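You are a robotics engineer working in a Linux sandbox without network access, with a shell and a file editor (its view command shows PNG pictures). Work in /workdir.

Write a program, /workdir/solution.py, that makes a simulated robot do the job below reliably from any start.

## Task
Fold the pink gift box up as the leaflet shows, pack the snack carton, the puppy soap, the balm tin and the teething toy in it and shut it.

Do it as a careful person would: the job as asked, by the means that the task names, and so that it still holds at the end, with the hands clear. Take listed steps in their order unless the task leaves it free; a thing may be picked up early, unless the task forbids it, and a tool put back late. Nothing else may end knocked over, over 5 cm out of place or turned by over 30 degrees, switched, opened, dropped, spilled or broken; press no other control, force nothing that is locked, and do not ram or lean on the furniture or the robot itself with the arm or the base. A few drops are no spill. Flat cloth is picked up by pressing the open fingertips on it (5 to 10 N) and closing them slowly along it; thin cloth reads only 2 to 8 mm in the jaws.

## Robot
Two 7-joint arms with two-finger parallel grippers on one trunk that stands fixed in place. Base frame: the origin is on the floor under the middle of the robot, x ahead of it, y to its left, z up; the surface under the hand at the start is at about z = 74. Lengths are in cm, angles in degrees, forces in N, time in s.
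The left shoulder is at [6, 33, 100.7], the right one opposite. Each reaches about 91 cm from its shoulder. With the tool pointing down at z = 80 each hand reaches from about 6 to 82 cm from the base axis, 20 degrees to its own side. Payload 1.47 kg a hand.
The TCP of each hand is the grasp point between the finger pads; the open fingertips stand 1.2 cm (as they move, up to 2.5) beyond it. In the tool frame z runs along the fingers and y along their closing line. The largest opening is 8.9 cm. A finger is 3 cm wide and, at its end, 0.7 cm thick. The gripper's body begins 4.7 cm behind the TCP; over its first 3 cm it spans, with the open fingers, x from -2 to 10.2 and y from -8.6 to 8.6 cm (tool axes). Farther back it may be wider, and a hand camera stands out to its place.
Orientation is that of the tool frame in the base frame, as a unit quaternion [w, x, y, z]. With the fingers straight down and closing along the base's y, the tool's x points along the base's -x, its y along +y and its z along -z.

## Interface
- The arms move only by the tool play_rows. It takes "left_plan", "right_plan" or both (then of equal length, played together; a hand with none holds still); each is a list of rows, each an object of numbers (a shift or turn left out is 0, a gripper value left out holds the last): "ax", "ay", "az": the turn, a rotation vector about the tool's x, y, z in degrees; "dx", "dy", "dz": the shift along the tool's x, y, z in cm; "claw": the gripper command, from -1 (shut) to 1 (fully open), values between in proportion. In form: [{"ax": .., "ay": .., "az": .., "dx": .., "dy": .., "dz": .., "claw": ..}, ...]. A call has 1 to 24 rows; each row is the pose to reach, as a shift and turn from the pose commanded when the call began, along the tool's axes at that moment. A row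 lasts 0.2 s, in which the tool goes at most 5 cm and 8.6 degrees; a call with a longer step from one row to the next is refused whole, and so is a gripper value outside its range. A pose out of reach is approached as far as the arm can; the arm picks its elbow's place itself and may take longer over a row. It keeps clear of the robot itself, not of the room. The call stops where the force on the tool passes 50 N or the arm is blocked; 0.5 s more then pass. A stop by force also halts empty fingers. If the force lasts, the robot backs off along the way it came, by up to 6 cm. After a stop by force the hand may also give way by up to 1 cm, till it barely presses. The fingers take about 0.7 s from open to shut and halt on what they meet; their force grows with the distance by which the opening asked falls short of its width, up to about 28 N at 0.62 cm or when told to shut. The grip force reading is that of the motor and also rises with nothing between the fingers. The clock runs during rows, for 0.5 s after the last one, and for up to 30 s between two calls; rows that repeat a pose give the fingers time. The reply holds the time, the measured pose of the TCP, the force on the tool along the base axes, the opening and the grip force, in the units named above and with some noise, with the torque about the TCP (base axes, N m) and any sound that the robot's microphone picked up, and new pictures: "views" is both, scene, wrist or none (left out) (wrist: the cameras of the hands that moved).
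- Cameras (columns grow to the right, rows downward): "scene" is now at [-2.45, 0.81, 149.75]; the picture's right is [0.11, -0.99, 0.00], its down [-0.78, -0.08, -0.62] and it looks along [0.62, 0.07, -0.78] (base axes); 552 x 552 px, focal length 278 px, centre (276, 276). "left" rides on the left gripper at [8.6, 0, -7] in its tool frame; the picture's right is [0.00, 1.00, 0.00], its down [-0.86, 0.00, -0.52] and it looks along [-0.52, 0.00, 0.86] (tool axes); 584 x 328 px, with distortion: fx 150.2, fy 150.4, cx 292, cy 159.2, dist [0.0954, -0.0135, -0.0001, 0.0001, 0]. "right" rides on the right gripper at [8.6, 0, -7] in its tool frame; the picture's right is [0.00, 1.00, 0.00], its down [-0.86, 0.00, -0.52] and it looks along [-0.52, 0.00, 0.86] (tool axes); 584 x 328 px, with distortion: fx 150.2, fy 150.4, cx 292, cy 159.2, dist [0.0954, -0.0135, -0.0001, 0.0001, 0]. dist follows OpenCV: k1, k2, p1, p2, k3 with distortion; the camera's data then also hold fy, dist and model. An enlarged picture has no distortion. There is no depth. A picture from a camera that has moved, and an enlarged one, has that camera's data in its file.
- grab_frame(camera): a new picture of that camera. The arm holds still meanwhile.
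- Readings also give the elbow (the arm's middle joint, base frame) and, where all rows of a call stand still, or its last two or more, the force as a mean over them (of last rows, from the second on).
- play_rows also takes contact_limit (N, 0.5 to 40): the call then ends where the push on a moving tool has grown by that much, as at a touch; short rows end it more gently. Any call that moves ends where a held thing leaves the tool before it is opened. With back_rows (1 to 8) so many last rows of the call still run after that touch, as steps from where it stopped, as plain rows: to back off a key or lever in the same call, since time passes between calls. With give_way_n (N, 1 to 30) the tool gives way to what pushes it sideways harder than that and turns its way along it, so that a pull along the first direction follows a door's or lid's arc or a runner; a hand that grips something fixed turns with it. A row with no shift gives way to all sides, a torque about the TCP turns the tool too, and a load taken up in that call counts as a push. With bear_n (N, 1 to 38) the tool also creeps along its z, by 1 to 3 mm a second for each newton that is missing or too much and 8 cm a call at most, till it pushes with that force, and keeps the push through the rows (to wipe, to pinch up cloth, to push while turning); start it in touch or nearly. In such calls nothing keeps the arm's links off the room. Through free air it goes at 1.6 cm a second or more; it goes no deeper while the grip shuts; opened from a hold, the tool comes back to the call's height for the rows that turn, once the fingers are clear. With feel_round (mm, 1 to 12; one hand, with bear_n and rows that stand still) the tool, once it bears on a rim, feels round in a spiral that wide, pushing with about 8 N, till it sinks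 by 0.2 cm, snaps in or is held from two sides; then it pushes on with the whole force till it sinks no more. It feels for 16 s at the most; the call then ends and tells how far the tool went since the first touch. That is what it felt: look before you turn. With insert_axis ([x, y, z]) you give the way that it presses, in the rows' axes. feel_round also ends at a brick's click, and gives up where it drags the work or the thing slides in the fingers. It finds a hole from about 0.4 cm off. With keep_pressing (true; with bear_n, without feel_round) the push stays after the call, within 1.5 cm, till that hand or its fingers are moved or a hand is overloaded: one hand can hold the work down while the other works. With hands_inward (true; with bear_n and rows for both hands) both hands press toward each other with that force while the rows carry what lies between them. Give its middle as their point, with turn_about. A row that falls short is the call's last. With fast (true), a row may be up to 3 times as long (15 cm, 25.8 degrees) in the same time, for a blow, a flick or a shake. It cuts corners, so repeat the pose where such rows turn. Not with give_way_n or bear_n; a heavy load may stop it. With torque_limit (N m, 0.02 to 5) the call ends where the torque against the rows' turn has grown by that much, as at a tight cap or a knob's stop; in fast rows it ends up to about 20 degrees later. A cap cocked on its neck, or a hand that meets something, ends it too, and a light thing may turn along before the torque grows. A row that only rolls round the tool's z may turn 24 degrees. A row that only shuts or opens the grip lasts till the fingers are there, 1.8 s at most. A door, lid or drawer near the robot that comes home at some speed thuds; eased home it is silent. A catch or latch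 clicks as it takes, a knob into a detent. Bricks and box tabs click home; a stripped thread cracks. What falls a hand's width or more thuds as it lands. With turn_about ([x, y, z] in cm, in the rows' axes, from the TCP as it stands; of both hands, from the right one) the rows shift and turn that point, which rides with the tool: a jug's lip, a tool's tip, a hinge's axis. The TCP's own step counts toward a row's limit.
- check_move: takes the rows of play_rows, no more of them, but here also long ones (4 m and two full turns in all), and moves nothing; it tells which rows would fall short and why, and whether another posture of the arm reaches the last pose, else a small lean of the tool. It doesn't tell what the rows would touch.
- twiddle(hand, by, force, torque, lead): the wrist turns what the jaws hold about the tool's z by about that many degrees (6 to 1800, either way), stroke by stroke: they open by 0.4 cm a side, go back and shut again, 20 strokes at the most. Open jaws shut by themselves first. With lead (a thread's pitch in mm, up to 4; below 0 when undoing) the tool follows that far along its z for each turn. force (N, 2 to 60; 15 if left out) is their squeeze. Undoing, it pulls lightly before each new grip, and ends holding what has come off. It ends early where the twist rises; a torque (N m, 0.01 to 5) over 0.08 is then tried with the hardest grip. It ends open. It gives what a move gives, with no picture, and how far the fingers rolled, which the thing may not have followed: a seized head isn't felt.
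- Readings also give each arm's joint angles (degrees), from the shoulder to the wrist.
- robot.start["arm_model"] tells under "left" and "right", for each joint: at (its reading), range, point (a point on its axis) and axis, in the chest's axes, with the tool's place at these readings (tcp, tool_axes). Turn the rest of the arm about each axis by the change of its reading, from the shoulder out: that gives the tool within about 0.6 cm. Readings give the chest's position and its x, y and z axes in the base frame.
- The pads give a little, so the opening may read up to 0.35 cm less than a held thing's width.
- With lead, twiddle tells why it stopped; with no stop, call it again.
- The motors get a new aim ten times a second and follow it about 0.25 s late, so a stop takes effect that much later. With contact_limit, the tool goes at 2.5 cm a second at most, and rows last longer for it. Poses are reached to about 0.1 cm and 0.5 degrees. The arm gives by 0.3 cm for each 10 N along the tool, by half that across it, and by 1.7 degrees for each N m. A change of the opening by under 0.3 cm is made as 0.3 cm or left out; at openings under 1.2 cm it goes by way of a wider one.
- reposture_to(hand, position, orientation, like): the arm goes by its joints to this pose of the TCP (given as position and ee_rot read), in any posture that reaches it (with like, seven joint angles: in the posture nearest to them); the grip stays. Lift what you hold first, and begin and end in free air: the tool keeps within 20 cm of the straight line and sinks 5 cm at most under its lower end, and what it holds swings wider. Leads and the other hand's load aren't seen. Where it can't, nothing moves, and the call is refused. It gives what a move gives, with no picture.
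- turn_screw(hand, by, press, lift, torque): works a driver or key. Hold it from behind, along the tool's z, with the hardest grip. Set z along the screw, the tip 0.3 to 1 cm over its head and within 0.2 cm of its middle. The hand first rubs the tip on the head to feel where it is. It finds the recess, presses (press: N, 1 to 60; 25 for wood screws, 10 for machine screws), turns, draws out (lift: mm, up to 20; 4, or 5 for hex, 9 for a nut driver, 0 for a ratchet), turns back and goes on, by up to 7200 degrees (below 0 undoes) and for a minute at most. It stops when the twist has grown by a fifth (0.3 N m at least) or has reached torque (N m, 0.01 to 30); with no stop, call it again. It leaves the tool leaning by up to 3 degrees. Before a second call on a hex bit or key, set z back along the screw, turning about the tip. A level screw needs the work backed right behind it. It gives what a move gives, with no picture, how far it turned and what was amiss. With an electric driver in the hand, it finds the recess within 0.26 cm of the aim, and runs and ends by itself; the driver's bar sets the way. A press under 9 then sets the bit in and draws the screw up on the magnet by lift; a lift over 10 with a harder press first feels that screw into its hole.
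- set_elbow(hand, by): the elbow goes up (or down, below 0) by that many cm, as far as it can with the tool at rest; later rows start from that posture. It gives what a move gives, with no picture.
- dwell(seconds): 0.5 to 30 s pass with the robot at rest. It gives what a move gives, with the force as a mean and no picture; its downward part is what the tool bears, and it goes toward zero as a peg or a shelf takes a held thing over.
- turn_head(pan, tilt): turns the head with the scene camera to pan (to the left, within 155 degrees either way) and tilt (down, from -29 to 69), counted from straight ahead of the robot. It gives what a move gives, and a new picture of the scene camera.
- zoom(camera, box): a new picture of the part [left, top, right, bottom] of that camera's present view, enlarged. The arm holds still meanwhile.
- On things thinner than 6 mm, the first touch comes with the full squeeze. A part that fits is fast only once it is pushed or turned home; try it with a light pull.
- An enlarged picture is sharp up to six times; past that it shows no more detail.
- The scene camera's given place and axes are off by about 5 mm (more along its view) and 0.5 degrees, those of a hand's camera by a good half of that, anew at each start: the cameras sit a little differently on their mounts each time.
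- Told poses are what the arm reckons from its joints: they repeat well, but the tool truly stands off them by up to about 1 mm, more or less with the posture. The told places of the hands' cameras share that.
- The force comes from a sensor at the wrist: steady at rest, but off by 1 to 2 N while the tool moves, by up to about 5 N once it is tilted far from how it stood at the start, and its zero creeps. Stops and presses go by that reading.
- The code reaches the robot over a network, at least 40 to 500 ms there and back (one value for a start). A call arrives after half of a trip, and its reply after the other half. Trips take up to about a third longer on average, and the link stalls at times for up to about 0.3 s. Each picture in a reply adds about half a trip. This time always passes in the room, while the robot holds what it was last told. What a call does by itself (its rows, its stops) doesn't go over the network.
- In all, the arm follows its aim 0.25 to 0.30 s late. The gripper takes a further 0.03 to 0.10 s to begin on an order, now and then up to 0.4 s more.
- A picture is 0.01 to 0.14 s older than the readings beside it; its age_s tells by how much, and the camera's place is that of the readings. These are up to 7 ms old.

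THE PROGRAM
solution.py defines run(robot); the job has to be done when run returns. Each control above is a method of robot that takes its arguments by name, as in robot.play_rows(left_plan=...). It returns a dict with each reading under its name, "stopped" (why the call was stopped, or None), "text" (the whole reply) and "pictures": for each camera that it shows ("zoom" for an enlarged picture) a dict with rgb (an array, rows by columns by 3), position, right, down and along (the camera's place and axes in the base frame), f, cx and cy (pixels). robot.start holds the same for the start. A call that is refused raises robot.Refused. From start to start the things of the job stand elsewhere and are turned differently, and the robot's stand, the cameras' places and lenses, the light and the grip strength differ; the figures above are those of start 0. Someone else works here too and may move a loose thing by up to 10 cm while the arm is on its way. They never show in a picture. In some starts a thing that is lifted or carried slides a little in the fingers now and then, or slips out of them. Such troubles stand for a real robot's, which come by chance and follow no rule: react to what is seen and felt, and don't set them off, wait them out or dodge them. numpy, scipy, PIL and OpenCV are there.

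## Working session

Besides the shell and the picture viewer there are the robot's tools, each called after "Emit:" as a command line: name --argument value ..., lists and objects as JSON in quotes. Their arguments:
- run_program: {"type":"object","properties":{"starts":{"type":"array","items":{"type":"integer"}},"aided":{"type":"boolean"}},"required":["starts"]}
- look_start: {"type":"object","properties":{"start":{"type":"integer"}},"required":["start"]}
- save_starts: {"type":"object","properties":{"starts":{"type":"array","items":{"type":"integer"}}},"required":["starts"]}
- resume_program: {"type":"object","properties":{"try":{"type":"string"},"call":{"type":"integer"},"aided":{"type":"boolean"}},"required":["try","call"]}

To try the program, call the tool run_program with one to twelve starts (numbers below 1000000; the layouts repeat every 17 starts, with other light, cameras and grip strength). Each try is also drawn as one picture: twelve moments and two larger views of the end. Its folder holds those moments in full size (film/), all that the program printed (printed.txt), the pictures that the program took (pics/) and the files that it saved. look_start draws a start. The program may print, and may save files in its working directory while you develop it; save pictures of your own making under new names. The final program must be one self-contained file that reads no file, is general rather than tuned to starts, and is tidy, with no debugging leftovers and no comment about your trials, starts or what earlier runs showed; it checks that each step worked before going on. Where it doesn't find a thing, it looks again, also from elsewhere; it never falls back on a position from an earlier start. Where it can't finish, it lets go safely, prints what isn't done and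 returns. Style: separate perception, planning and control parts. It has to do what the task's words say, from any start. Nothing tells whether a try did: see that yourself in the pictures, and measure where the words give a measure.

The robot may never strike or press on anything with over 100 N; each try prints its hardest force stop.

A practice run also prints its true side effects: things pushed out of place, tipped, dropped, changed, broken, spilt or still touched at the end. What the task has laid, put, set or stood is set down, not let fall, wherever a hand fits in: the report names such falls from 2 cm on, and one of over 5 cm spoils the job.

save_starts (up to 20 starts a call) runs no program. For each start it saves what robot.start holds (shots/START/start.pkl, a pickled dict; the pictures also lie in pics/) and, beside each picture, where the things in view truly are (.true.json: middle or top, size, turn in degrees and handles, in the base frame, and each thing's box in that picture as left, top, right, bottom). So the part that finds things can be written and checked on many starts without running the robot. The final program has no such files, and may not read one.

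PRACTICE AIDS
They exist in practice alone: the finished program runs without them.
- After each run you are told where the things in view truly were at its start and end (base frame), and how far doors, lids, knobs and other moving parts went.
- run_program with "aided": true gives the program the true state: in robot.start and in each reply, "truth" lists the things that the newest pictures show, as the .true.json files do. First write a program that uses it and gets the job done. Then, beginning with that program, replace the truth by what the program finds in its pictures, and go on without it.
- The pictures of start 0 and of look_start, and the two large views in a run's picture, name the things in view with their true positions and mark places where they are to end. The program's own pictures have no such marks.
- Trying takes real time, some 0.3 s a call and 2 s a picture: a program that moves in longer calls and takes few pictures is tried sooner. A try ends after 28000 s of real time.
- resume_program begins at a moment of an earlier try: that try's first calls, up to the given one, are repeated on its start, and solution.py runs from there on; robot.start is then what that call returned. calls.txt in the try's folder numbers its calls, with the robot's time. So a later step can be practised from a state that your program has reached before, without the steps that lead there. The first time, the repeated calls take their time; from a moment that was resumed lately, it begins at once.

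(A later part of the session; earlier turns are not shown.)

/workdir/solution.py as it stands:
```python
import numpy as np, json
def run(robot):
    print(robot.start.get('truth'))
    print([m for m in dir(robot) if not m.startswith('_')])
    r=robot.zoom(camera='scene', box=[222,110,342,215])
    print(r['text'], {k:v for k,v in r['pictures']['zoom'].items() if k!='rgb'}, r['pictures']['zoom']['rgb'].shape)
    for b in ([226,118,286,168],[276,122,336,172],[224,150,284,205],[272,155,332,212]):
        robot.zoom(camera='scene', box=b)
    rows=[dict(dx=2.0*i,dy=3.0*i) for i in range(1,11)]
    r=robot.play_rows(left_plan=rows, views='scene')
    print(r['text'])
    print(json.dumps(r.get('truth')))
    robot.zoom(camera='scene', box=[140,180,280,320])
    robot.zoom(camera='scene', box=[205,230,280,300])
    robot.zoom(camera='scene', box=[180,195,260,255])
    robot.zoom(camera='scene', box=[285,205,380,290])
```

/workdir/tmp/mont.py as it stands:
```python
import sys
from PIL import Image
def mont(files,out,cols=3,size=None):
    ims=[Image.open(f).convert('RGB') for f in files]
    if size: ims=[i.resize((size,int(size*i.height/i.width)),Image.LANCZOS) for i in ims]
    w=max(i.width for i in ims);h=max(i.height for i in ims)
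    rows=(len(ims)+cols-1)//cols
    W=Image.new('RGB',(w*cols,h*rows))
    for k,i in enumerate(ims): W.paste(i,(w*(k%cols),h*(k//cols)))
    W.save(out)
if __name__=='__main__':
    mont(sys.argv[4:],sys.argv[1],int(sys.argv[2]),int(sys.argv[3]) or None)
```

View /workdir/tmp/a.png

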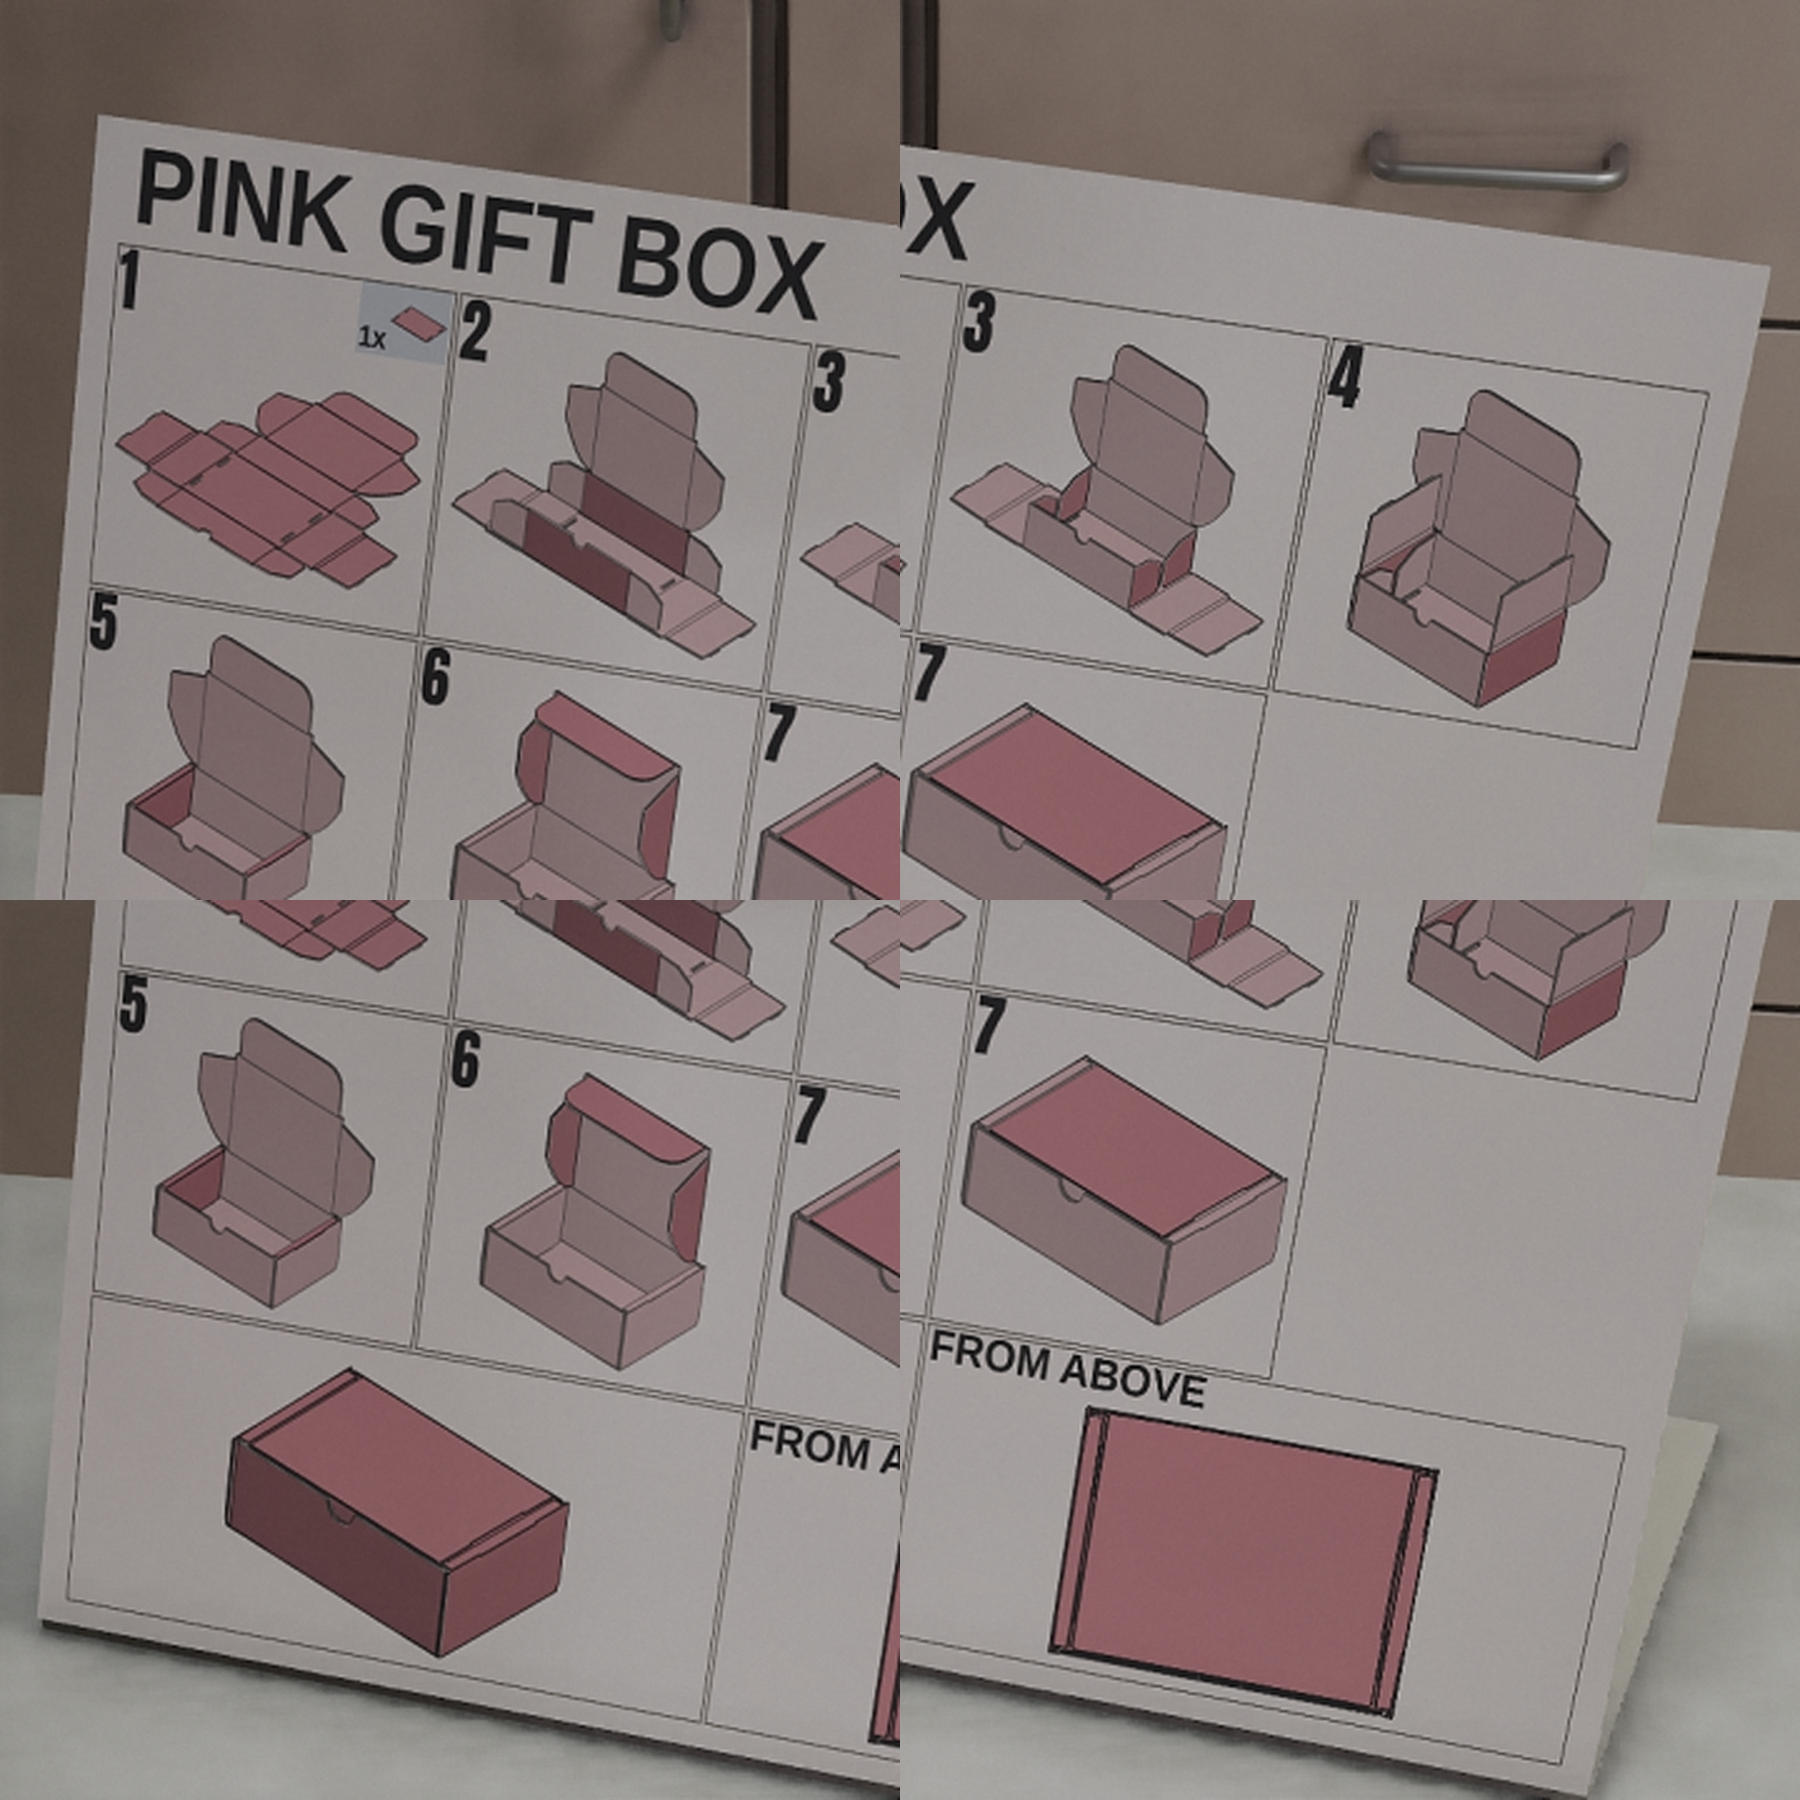

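View /workdir/tmp/b.png

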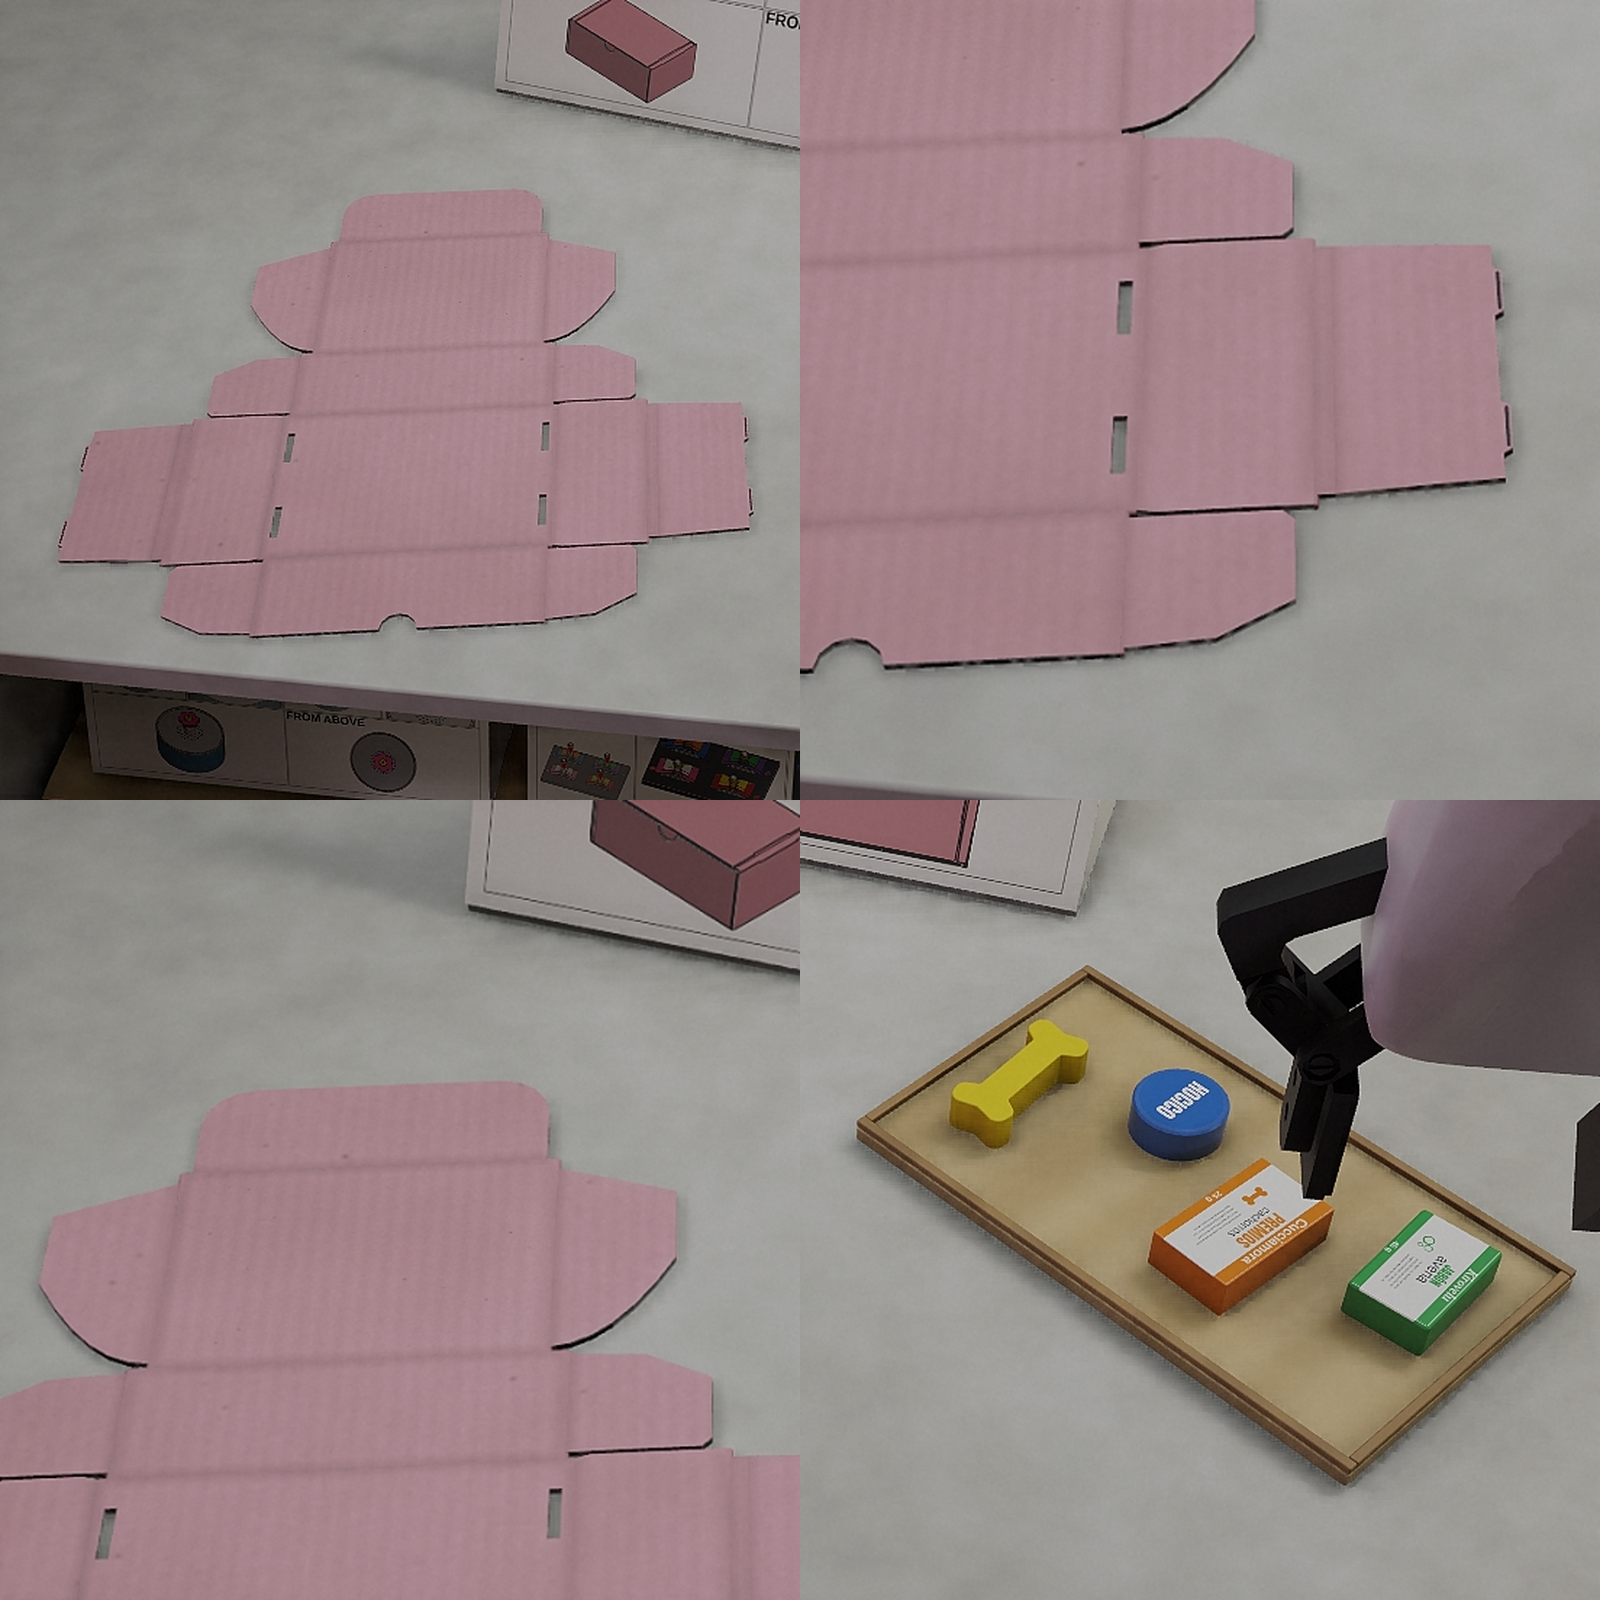

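View /workdir/runs/002_start0/film.png

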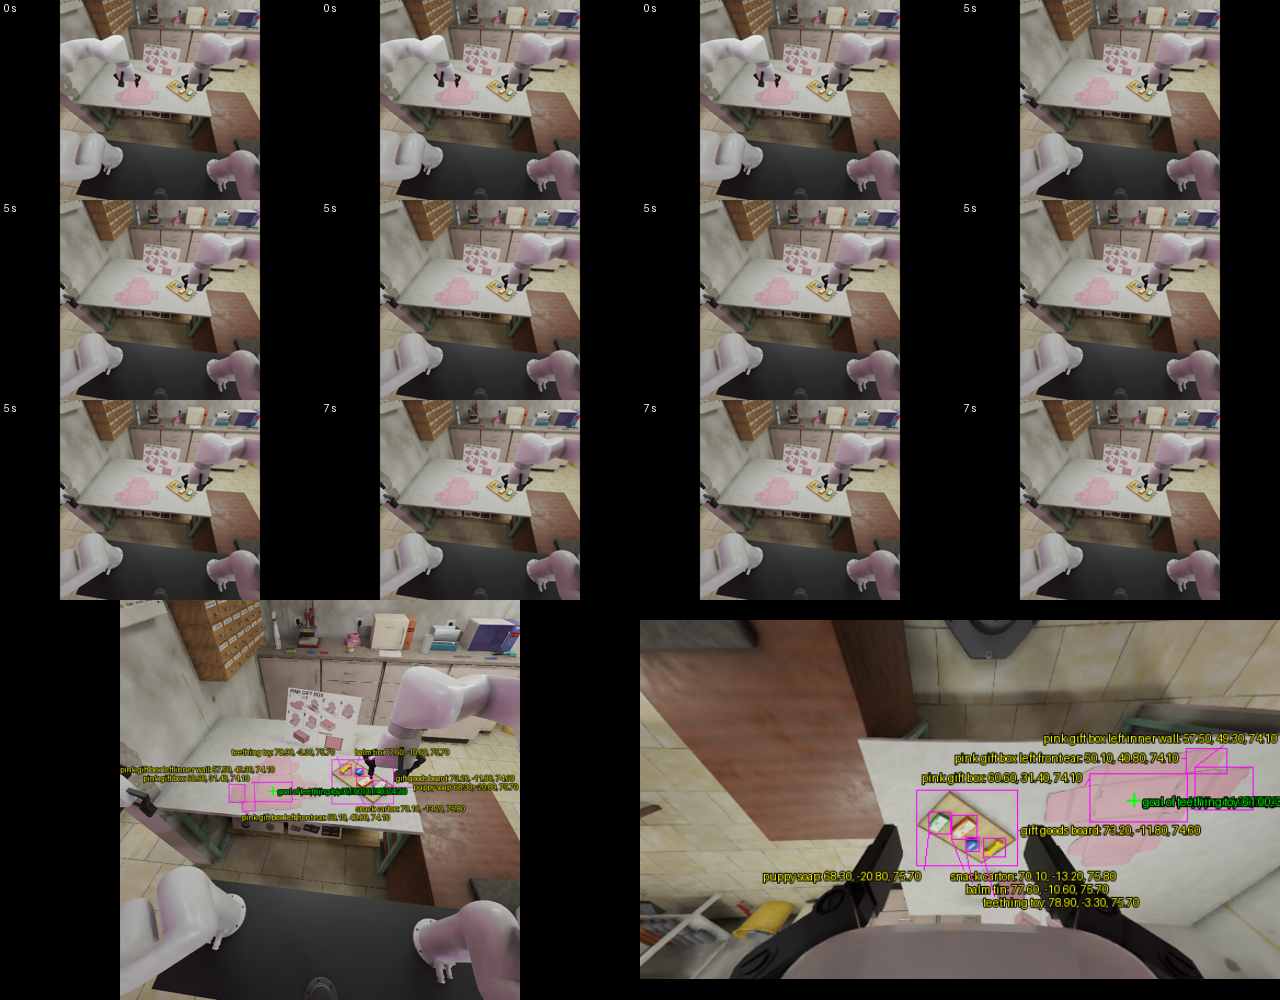

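```bash
cd /workdir && which gcc g++ cc clang; mkdir -p dev
cat > dev/lib0.py <<'EOF'
import numpy as np, json, pickle
from scipy.spatial.transform import Rotation as Rot, Slerp
np.set_printoptions(precision=2, suppress=True, linewidth=200)
def V(*a): return np.array(a, float)
def unit(v): v=np.asarray(v,float); return v/np.linalg.norm(v)
def rot(axis, deg): return Rot.from_rotvec(unit(axis)*np.radians(deg)).as_matrix()
def q2R(q): return Rot.from_quat([q[1],q[2],q[3],q[0]]).as_matrix()
def R2q(R): q=Rot.from_matrix(R).as_quat(); return [float(q[3]),float(q[0]),float(q[1]),float(q[2])]
def frame(z, x):
    z=unit(z); x=np.asarray(x,float); x=unit(x-z*(x@z)); return np.column_stack([x,np.cross(z,x),z])
X,Y,Z=np.eye(3)
DOWN=frame(-Z,-X)
def claw(w): return float(np.clip(w/8.9*2-1,-1,1))
class Bot:
    def __init__(s, robot):
        s.r=robot; s.last=robot.start; s.n=0; s.cmd={}; s.T={}
        for h in('left','right'): s.sync(h)
        s.note(robot.start)
    def note(s,r):
        for t in r.get('truth') or []: s.T[t['name'].replace('pink gift box ','')]=t
    def pose(s,h): return V(*s.last[h+'_position']), q2R(s.last[h+'_ee_rot'])
    def force(s,h): return V(*s.last[h+'_ft_force'])
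    def sync(s,h): s.cmd[h]=s.pose(h)
    def call(s,name,**k):
        r=getattr(s.r,name)(**k); s.n+=1
        if 'left_position' in r: s.last=r
        s.note(r)
        return r
    def extra(s,r):
        skip=('t:','left_','right_','chest','head pan','left joints allow','right joints allow')
        return ' | '.join(l for l in r['text'].split('\n') if l and not l.startswith(skip))
    def move(s, left=None, right=None, step=4.0, turn=7.5, **k):
        """left/right: list of (p,R,width|None) waypoints, equal length"""
        W={h:w for h,w in(('left',left),('right',right)) if w is not None}
        W={h:([w] if isinstance(w,tuple) else list(w)) for h,w in W.items()}
        n=max(len(w) for w in W.values())
        rows={h:[] for h in W}; cur={h:s.cmd[h] for h in W}
        for i in range(n):
            tg={}; m=1
            for h in W:
                w=W[h][min(i,len(W[h])-1)]
                p=cur[h][0] if w[0] is None else V(*w[0]); R=cur[h][1] if len(w)<2 or w[1] is None else w[1]
                tg[h]=(p,R,w[2] if len(w)>2 else None)
                m=max(m,int(np.ceil(np.linalg.norm(p-cur[h][0])/step-1e-6)),int(np.ceil(np.degrees(Rot.from_matrix(cur[h][1].T@R).magnitude())/turn-1e-6)))
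            for h in W:
                p,R,w=tg[h]; rv=Rot.from_matrix(cur[h][1].T@R).as_rotvec()
                for j in range(1,m+1): rows[h].append((cur[h][0]+(p-cur[h][0])*j/m, cur[h][1]@Rot.from_rotvec(rv*j/m).as_matrix(), w))
                cur[h]=(p,R)
        N=len(next(iter(rows.values()))); views=k.pop('views',None)
        for a in range(0,N,24):
            args=dict(k)
            for h in W:
                p0,R0=s.cmd[h]; plan=[]
                for p,R,w in rows[h][a:a+24]:
                    d=R0.T@(p-p0); rv=np.degrees(Rot.from_matrix(R0.T@R).as_rotvec())
                    row=dict(zip(('dx','dy','dz','ax','ay','az'),[round(float(v),4) for v in (*d,*rv)]))
                    if w is not None: row['claw']=claw(w)
                    plan.append(row)
                args[h+'_plan']=plan
            if views and a+24>=N: args['views']=views
            r=s.call('play_rows',**args)
            e=s.extra(r)
            if e: print('  [%d] %s'%(s.n,e))
            for h in W:
                p,R,w=rows[h][a:a+24][-1]; s.cmd[h]=(p,R)
                err=np.linalg.norm(s.pose(h)[0]-p)
                if r['stopped'] or 'bear_n' in k or 'give_way_n' in k or err>1.2:
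                    if err>1.2 and not r['stopped'] and 'bear_n' not in k: print('  [%d] %s short by %.1f'%(s.n,h,err))
                    s.sync(h)
            if r['stopped']: break
        return r
    def go(s,h,w,**k): return s.move(**{h:w},**k)
    def repost(s,h,p,R,like=None):
        k={} if like is None else dict(like=[float(v) for v in like])
        r=s.call('reposture_to',hand=h,position=[float(v) for v in p],orientation=R2q(R),**k); s.sync(h); return r
    def st(s,h,tag=''):
        p,R=s.pose(h); print('[%d] %s %s p'%(s.n,tag,h),p,'err',p-s.cmd[h][0],'F',s.force(h),'w',s.last[h+'_width'],'g',s.last[h+'_gripper_force'])
    def cam(s,name):
        if name=='scene': return s.scene
        p,R=s.pose(name)
        return dict(position=p+R@V(8.6,0,-7),right=R@V(0,1,0),down=R@V(-.855,0,-.519),along=R@V(-.519,0,.855),f=150.2,cx=292,cy=159.2)
    def zoom(s,name,pt,half):
        if name=='scene' and not hasattr(s,'scene'):
            s.scene=s.r.start.get('pictures',{}).get('scene') or s.call('grab_frame',camera='scene')['pictures']['scene']
        c=s.cam(name); d=V(*pt)-c['position']; z=d@c['along']
        u=c['cx']+c['f']*(d@c['right'])/z; v=c['cy']+c['f']*(d@c['down'])/z; hh=c['f']*half/z
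        Wd,H=(552,552) if name=='scene' else (584,328)
        box=[int(max(0,u-hh)),int(max(0,v-hh)),int(min(Wd,u+hh)),int(min(H,v+hh))]
        r=s.call('zoom',camera=name,box=box); s.lastpic=r
        return r['pictures']['zoom']
    def angles(s,r=None):
        r=r or s.lastpic
        o=[]
        for t in r.get('truth') or []:
            n=t['name'].replace('pink gift box ','')
            if 'now' in t: o.append('%s=%.0f'%(''.join(w[0] for w in n.split()),t['now']))
            if t['name']=='pink gift box': o.append('box %s y%.0f t%s'%(t['centre'],t['yaw'],t['tilt']))
        return ' '.join(o)
EOF
cat > dev/mk.sh <<'EOF'
#!/bin/bash
cd /workdir; cat "$@" > solution.py; python3 -m py_compile solution.py
EOF
chmod +x dev/mk.sh
cat > dev/e01.py <<'EOF'
def run(robot):
    b=Bot(robot)
    c=robot.start['pictures']['scene']
    P=c['position']+c['along']*55
    zt=-c['right']
    b.go('left',((45,40,104),DOWN))
    R=frame(zt,-c['along'])
    b.go('right',(P+zt*3,R)); b.st('right'); print(b.last['right_joint angles'])
    log=[]
    for w in (8.9,6,3,0):
        b.go('right',[(None,None,w)]*3); b.st('right')
        pic=b.zoom('scene',P-zt*3,12); log.append((b.pose('right'),b.last['right_width'],pic))
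    pic=b.zoom('scene',P+zt*3,6); log.append((b.pose('right'),b.last['right_width'],pic))
    for sgn in (1,):
        R2=R@rot(Z,90*sgn)
        b.go('right',(None,R2)); b.st('right'); print(b.last['right_joint angles'])
        pic=b.zoom('scene',P-zt*3,12); log.append((b.pose('right'),b.last['right_width'],pic))
        pic=b.zoom('scene',P-zt*12,22); log.append((b.pose('right'),b.last['right_width'],pic))
        b.go('right',[(None,None,8.9)]*3)
        pic=b.zoom('scene',P-zt*3,12); log.append((b.pose('right'),b.last['right_width'],pic))
    pickle.dump(log,open('grip.pkl','wb'))
EOF
dev/mk.sh dev/lib0.py dev/e01.py
```

```text
which: no gcc in (/usr/local/sbin:/usr/local/bin:/usr/sbin:/usr/bin:/sbin:/bin)
which: no g++ in (/usr/local/sbin:/usr/local/bin:/usr/sbin:/usr/bin:/sbin:/bin)
which: no cc in (/usr/local/sbin:/usr/local/bin:/usr/sbin:/usr/bin:/sbin:/bin)
which: no clang in (/usr/local/sbin:/usr/local/bin:/usr/sbin:/usr/bin:/sbin:/bin)
```

Emit:
run_program --starts '[5]' --aided true

```text
start 5: the program ran to its end; ended at 16 s after 16 calls; force stops 0; side effects: none; picture: runs/003_start5/film.png
truly, at the start (base frame, cm): pink gift box middle [55.5, 22.3, 74.1], turned -88.0 degrees; snack carton middle [59.9, -24.0, 75.8], turned -159.0 degrees; pink gift box inside top [55.9, 22.3, 74.3], turned -88.0 degrees; puppy soap middle [65.9, -29.1, 75.7], turned -152.0 degrees; balm tin middle [60.9, -16.2, 75.7], turned -156.0 degrees; teething toy middle [54.9, -11.8, 75.7], turned -151.0 degrees; pink gift box right front ear middle [47.3, 10.8, 74.1], turned to -0.0 degrees (shut 90.0, open 0.0); pink gift box front wall middle [46.7, 21.9, 74.1], turned to 0.0 degrees (shut 90.0, open 0.0); pink gift box right outer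 wall middle [56.0, 10.6, 74.1], turned to -0.0 degrees (shut 90.0, open 0.0); pink gift box right wall top middle [56.1, 7.3, 74.1], turned to 0.0 degrees (shut 90.0, open 0.0); pink gift box right inner wall middle [56.3, 4.2, 74.1], turned to 0.0 degrees (shut 90.0, open 0.0); gift goods board middle [60.1, -20.7, 74.6], turned -156.0 degrees; pink gift box left front ear middle [46.4, 33.0, 74.1], turned to -0.0 degrees (shut 90.0, open 0.0); pink gift box right back ear middle [64.6, 11.6, 74.1], turned to 0.0 degrees (shut 90.0, open 0.0); pink gift box back wall middle [64.3, 22.7, 74.1], turned to -0.0 degrees (shut 90.0, open 0.0); pink gift box left outer wall middle [55.0, 34.0, 74.1], turned to -0.0 degrees (shut 90.0, open 0.0)
truly, at the end (base frame, cm): pink gift box middle [55.5, 22.3, 74.1], turned -88.0 degrees; snack carton middle [59.9, -24.0, 75.8], turned -159.0 degrees; pink gift box inside top [55.9, 22.3, 74.3], turned -88.0 degrees; puppy soap middle [65.9, -29.1, 75.7], turned -152.0 degrees; balm tin middle [60.9, -16.2, 75.7], turned -156.0 degrees; teething toy middle [54.9, -11.8, 75.7], turned -151.0 degrees; pink gift box left front ear middle [46.4, 33.0, 74.1], turned to -0.0 degrees (shut 90.0, open 0.0); pink gift box left inner wall middle [54.7, 40.5, 74.1], turned to 0.0 degrees (shut 90.0, open 0.0); pink gift box left wall top middle [54.9, 37.3, 74.1], turned to 0.0 degrees (shut 90.0, open 0.0); pink gift box left outer wall middle [55.0, 34.0, 74.1], turned to -0.0 degrees (shut 90.0, open 0.0); pink gift box front wall middle [46.7, 21.9, 74.1], turned to 0.0 degrees (shut 90.0, open 0.0); pink gift box left back ear middle [63.7, 33.8, 74.1], turned to 0.0 degrees (shut 90.0, open 0.0); pink gift box back wall middle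 [64.3, 22.7, 74.1], turned to -0.0 degrees (shut 90.0, open 0.0); pink gift box left lid wing middle [72.6, 32.9, 74.1], turned to 0.0 degrees (shut 90.0, open 0.0); pink gift box right front ear middle [47.3, 10.8, 74.1], turned to -0.0 degrees (shut 90.0, open 0.0); pink gift box right outer wall middle [56.0, 10.6, 74.1], turned to -0.0 degrees (shut 90.0, open 0.0)
truly, parts that move: pink gift box right front ear turns from 90 (shut) to 0 (open) degrees: -0 at the start, -0 to -0 on the way, -0 at the end; pink gift box front wall turns from 90 (shut) to 0 (open) degrees: 0 at the start, 0 to 0 on the way, 0 at the end; pink gift box right outer wall turns from 90 (shut) to 0 (open) degrees: -0 at the start, -0 to -0 on the way, -0 at the end; pink gift box right wall top turns from 90 (shut) to 0 (open) degrees: 0 at the start, 0 to 0 on the way, 0 at the end; pink gift box right inner wall turns from 90 (shut) to 0 (open) degrees: 0 at the start, 0 to 0 on the way, 0 at the end; pink gift box left front ear turns from 90 (shut) to 0 (open) degrees: -0 at the start, -0 to -0 on the way, -0 at the end; pink gift box right back ear turns from 90 (shut) to 0 (open) degrees: 0 at the start, 0 to 0 on the way, 0 at the end; pink gift box back wall turns from 90 (shut) to 0 (open) degrees: -0 at the start, -0 to -0 on the way, -0 at the end
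[2]  right p [ 40.56   8.15 116.55] err [-0.01  0.04 -0.05] F [1.1 0.6 0.3] w 8.87 g 0.1
[125.3, -60.6, -68.0, 131.1, 51.3, 15.6, -156.4]
[3]  right p [ 40.58   8.1  116.59] err [ 0.01 -0.01 -0.01] F [1.  0.3 0.1] w 8.87 g 0.1
[5]  right p [ 40.58   8.1  116.59] err [ 0.01 -0.01 -0.01] F [1.4 0.3 0.1] w 6.0 g 0.0
[7]  right p [ 40.58   8.1  116.59] err [ 0.01 -0.01 -0.01] F [1.2 0.4 0. ] w 2.99 g 0.0
[9]  right p [ 40.58   8.1  116.59] err [ 0.01 -0.01 -0.01] F [1.2 0.2 0. ] w 0.0 g 22.6
[12]  right p [ 40.56   8.06 116.61] err [-0.01 -0.05  0.01] F [1.2 0.4 0.1] w 0.0 g 22.2
[118.1, -45.2, -68.2, 128.5, 73.2, 28.9, -79.4]
```

```bash
cd /workdir && ls runs/003_start5 && cat > tmp/g.py <<'EOF'
import pickle,numpy as np,cv2
log=pickle.load(open('runs/003_start5/grip.pkl','rb'))
def proj(c,P):
    d=P-c['position']; z=d@c['along']
    return np.stack([c['cx']+c['f']*(d@c['right'])/z,c['cy']+c['f']*(d@c['down'])/z],-1)
out=[]
for i,((p,R),w,c) in enumerate(log):
    if i in (4,6): continue
    S=26
    a,bb=np.meshgrid(np.arange(-11,11,1/S),np.arange(-15,5,1/S))
    if i<5: L=np.stack([0*a+1.0,a,bb],-1)
    else: L=np.stack([a,0*a,bb],-1)
    uv=proj(c,p+L@R.T).astype(np.float32)
    im=cv2.remap(c['rgb'],uv[...,0]-.5,uv[...,1]-.5,cv2.INTER_CUBIC)
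    im=(255*(im/255.)**0.5).astype(np.uint8)
    ov=im.copy()
    for k in range(-11,11): 
        cv2.line(ov,((k+11)*S,0),((k+11)*S,999),(255,0,0) if k==0 else (0,200,255),1); cv2.putText(im,str(k),((k+11)*S-5,20*S-4),0,.35,(255,255,0))
    for k in range(-15,5): 
        cv2.line(ov,(0,(k+15)*S),(999,(k+15)*S),(255,0,0) if k==0 else (0,200,255),1); cv2.putText(im,str(k),(0,(k+15)*S+4),0,.35,(255,255,0))
    out.append(cv2.addWeighted(im,.75,ov,.25,0))
cv2.imwrite('tmp/a.png',np.vstack([np.hstack(out[:3]),np.hstack(out[3:6])])[...,::-1])
EOF
python3 tmp/g.py
```

```text
calls.txt
film
film.png
grip.pkl
pics
printed.txt
solution.py
```

View /workdir/tmp/a.png

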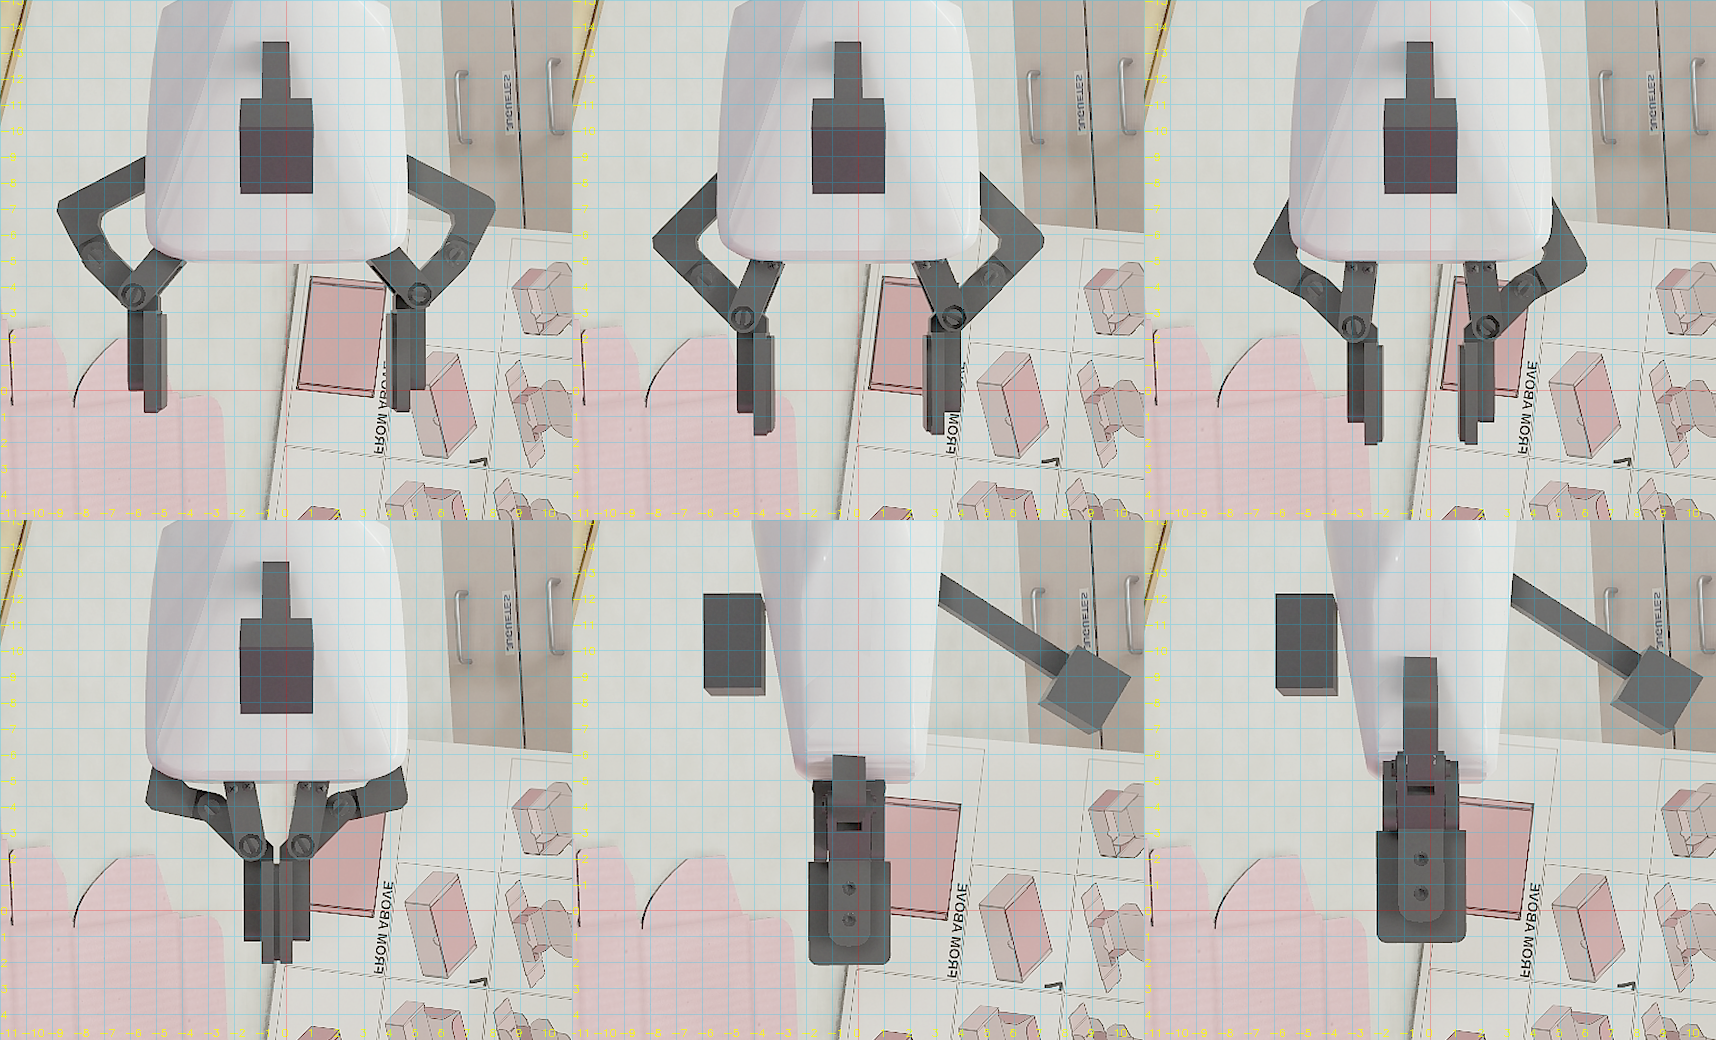

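```bash
cd /workdir
cat > tmp/r.py <<'EOF'
import json,numpy as np,cv2
def load(f):
    c=json.load(open(f+'.json')); c={k:np.array(v) if isinstance(v,list) else v for k,v in c.items()}; c['rgb']=cv2.imread(f+'.png'); return c
def proj(c,P):
    d=P-c['position']; z=d@c['along']
    return np.stack([c['cx']+c['f']*(d@c['right'])/z,c['cy']+c['f']*(d@c['down'])/z],-1)
S=32
a,b=np.meshgrid(np.arange(-23,23,1/S),np.arange(31,-14,-1/S))
th=np.radians(-80.1); U=np.array([np.cos(th),np.sin(th),0]); W=np.array([-np.sin(th),np.cos(th),0])
P=np.array([60.6,31.4,74.25])+a[...,None]*U+b[...,None]*W
im=None
for f in ('007','009','008'):
    c=load('runs/002_start0/pics/%s_zoom'%f); uv=proj(c,P).astype(np.float32)
    i=cv2.remap(c['rgb'],uv[...,0]-.5,uv[...,1]-.5,cv2.INTER_CUBIC)
    if im is None: im=i
    else:
        m=(uv[...,0]>3)&(uv[...,1]>3)&(uv[...,0]<c['rgb'].shape[1]-3)&(uv[...,1]<c['rgb'].shape[0]-3); im[m]=i[m]
ov=im.copy()
for k in range(-23,23):
    cv2.line(ov,((k+23)*S,0),((k+23)*S,2999),(255,0,0) if k%5==0 else (200,200,0),1); cv2.putText(im,str(k),((k+23)*S-5,45*S-4),0,.4,(0,255,255))
for k in range(-14,31):
    cv2.line(ov,(0,(31-k)*S),(2999,(31-k)*S),(255,0,0) if k%5==0 else (200,200,0),1); cv2.putText(im,str(k),(0,(31-k)*S+4),0,.4,(0,255,255))
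cv2.imwrite('tmp/a.png',cv2.addWeighted(im,.8,ov,.2,0))
EOF
python3 tmp/r.py; python3 - <<'EOF'
import json,glob,numpy as np,collections
D=collections.defaultdict(list)
for s in range(17):
    T={}
    for f in glob.glob(f'/workdir/shots/{s}/pics/*.true.json'):
        for t in json.load(open(f))['things']: T[t['name']]=t
    b=T['pink gift box']; th=np.radians(b['yaw']); M=np.array([[np.cos(th),np.sin(th),0],[-np.sin(th),np.cos(th),0],[0,0,1]])
    for n,t in T.items():
        if 'pivot' in t: D[n].append(np.r_[M@(np.array(t['pivot'])-b['centre']),M@(np.array(t['centre'])-b['centre']),M@t['axis'],t['shut_open']])
np.set_printoptions(precision=2,suppress=True,linewidth=200)
for n,v in D.items(): print(n[14:].ljust(18),len(v),np.mean(v,0))
EOF
```

```text
front wall         17 [ 0.02 -5.91  0.    0.02 -8.77  0.   -1.    0.    0.   90.    0.  ]
right front ear    15 [ 8.5  -8.9   0.   11.13 -8.68  0.   -0.   -1.    0.   90.    0.  ]
left front ear     17 [ -8.47  -8.88   0.   -11.09  -8.68   0.     0.     1.     0.    90.     0.  ]
right outer wall   16 [ 8.85 -0.02  0.   11.77 -0.    0.   -0.   -1.    0.   90.    0.  ]
right wall top     14 [14.65 -0.    0.   15.   -0.    0.   -0.   -1.    0.   90.    0.  ]
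left outer wall    15 [ -8.82  -0.02   0.   -11.73  -0.02   0.     0.     1.     0.    90.     0.  ]
right inner wall   14 [15.31  0.    0.   18.18  0.02  0.   -0.   -1.    0.   90.    0.  ]
left wall top      8 [-14.62   0.04   0.   -14.96   0.04   0.     0.     1.     0.    90.     0.  ]
back wall          15 [ 0.01  5.88  0.    0.02  8.8   0.    1.   -0.    0.   90.    0.  ]
left inner wall    5 [-15.29   0.08   0.   -18.15   0.06   0.     0.01   1.     0.    90.     0.  ]
left back ear      3 [ -8.45   8.9    0.   -11.05   8.71   0.     0.01   1.     0.    90.     0.  ]
left lid wing      2 [-7.67 17.3   0.   -9.77 17.56  0.    0.    1.    0.   90.    0.  ]
lid                3 [ 0.06 11.73  0.    0.06 17.45  0.    1.   -0.01  0.   90.    0.  ]
tuck flap          1 [ 0.13 23.16  0.    0.14 25.71  0.    1.   -0.01  0.   90.    0.  ]
right back ear     11 [ 8.48  8.87  0.   11.11  8.66  0.   -0.   -1.    0.   90.    0.  ]
right lid wing     2 [ 7.8  17.25  0.    9.94 17.58  0.   -0.   -1.    0.   90.    0.  ]
```

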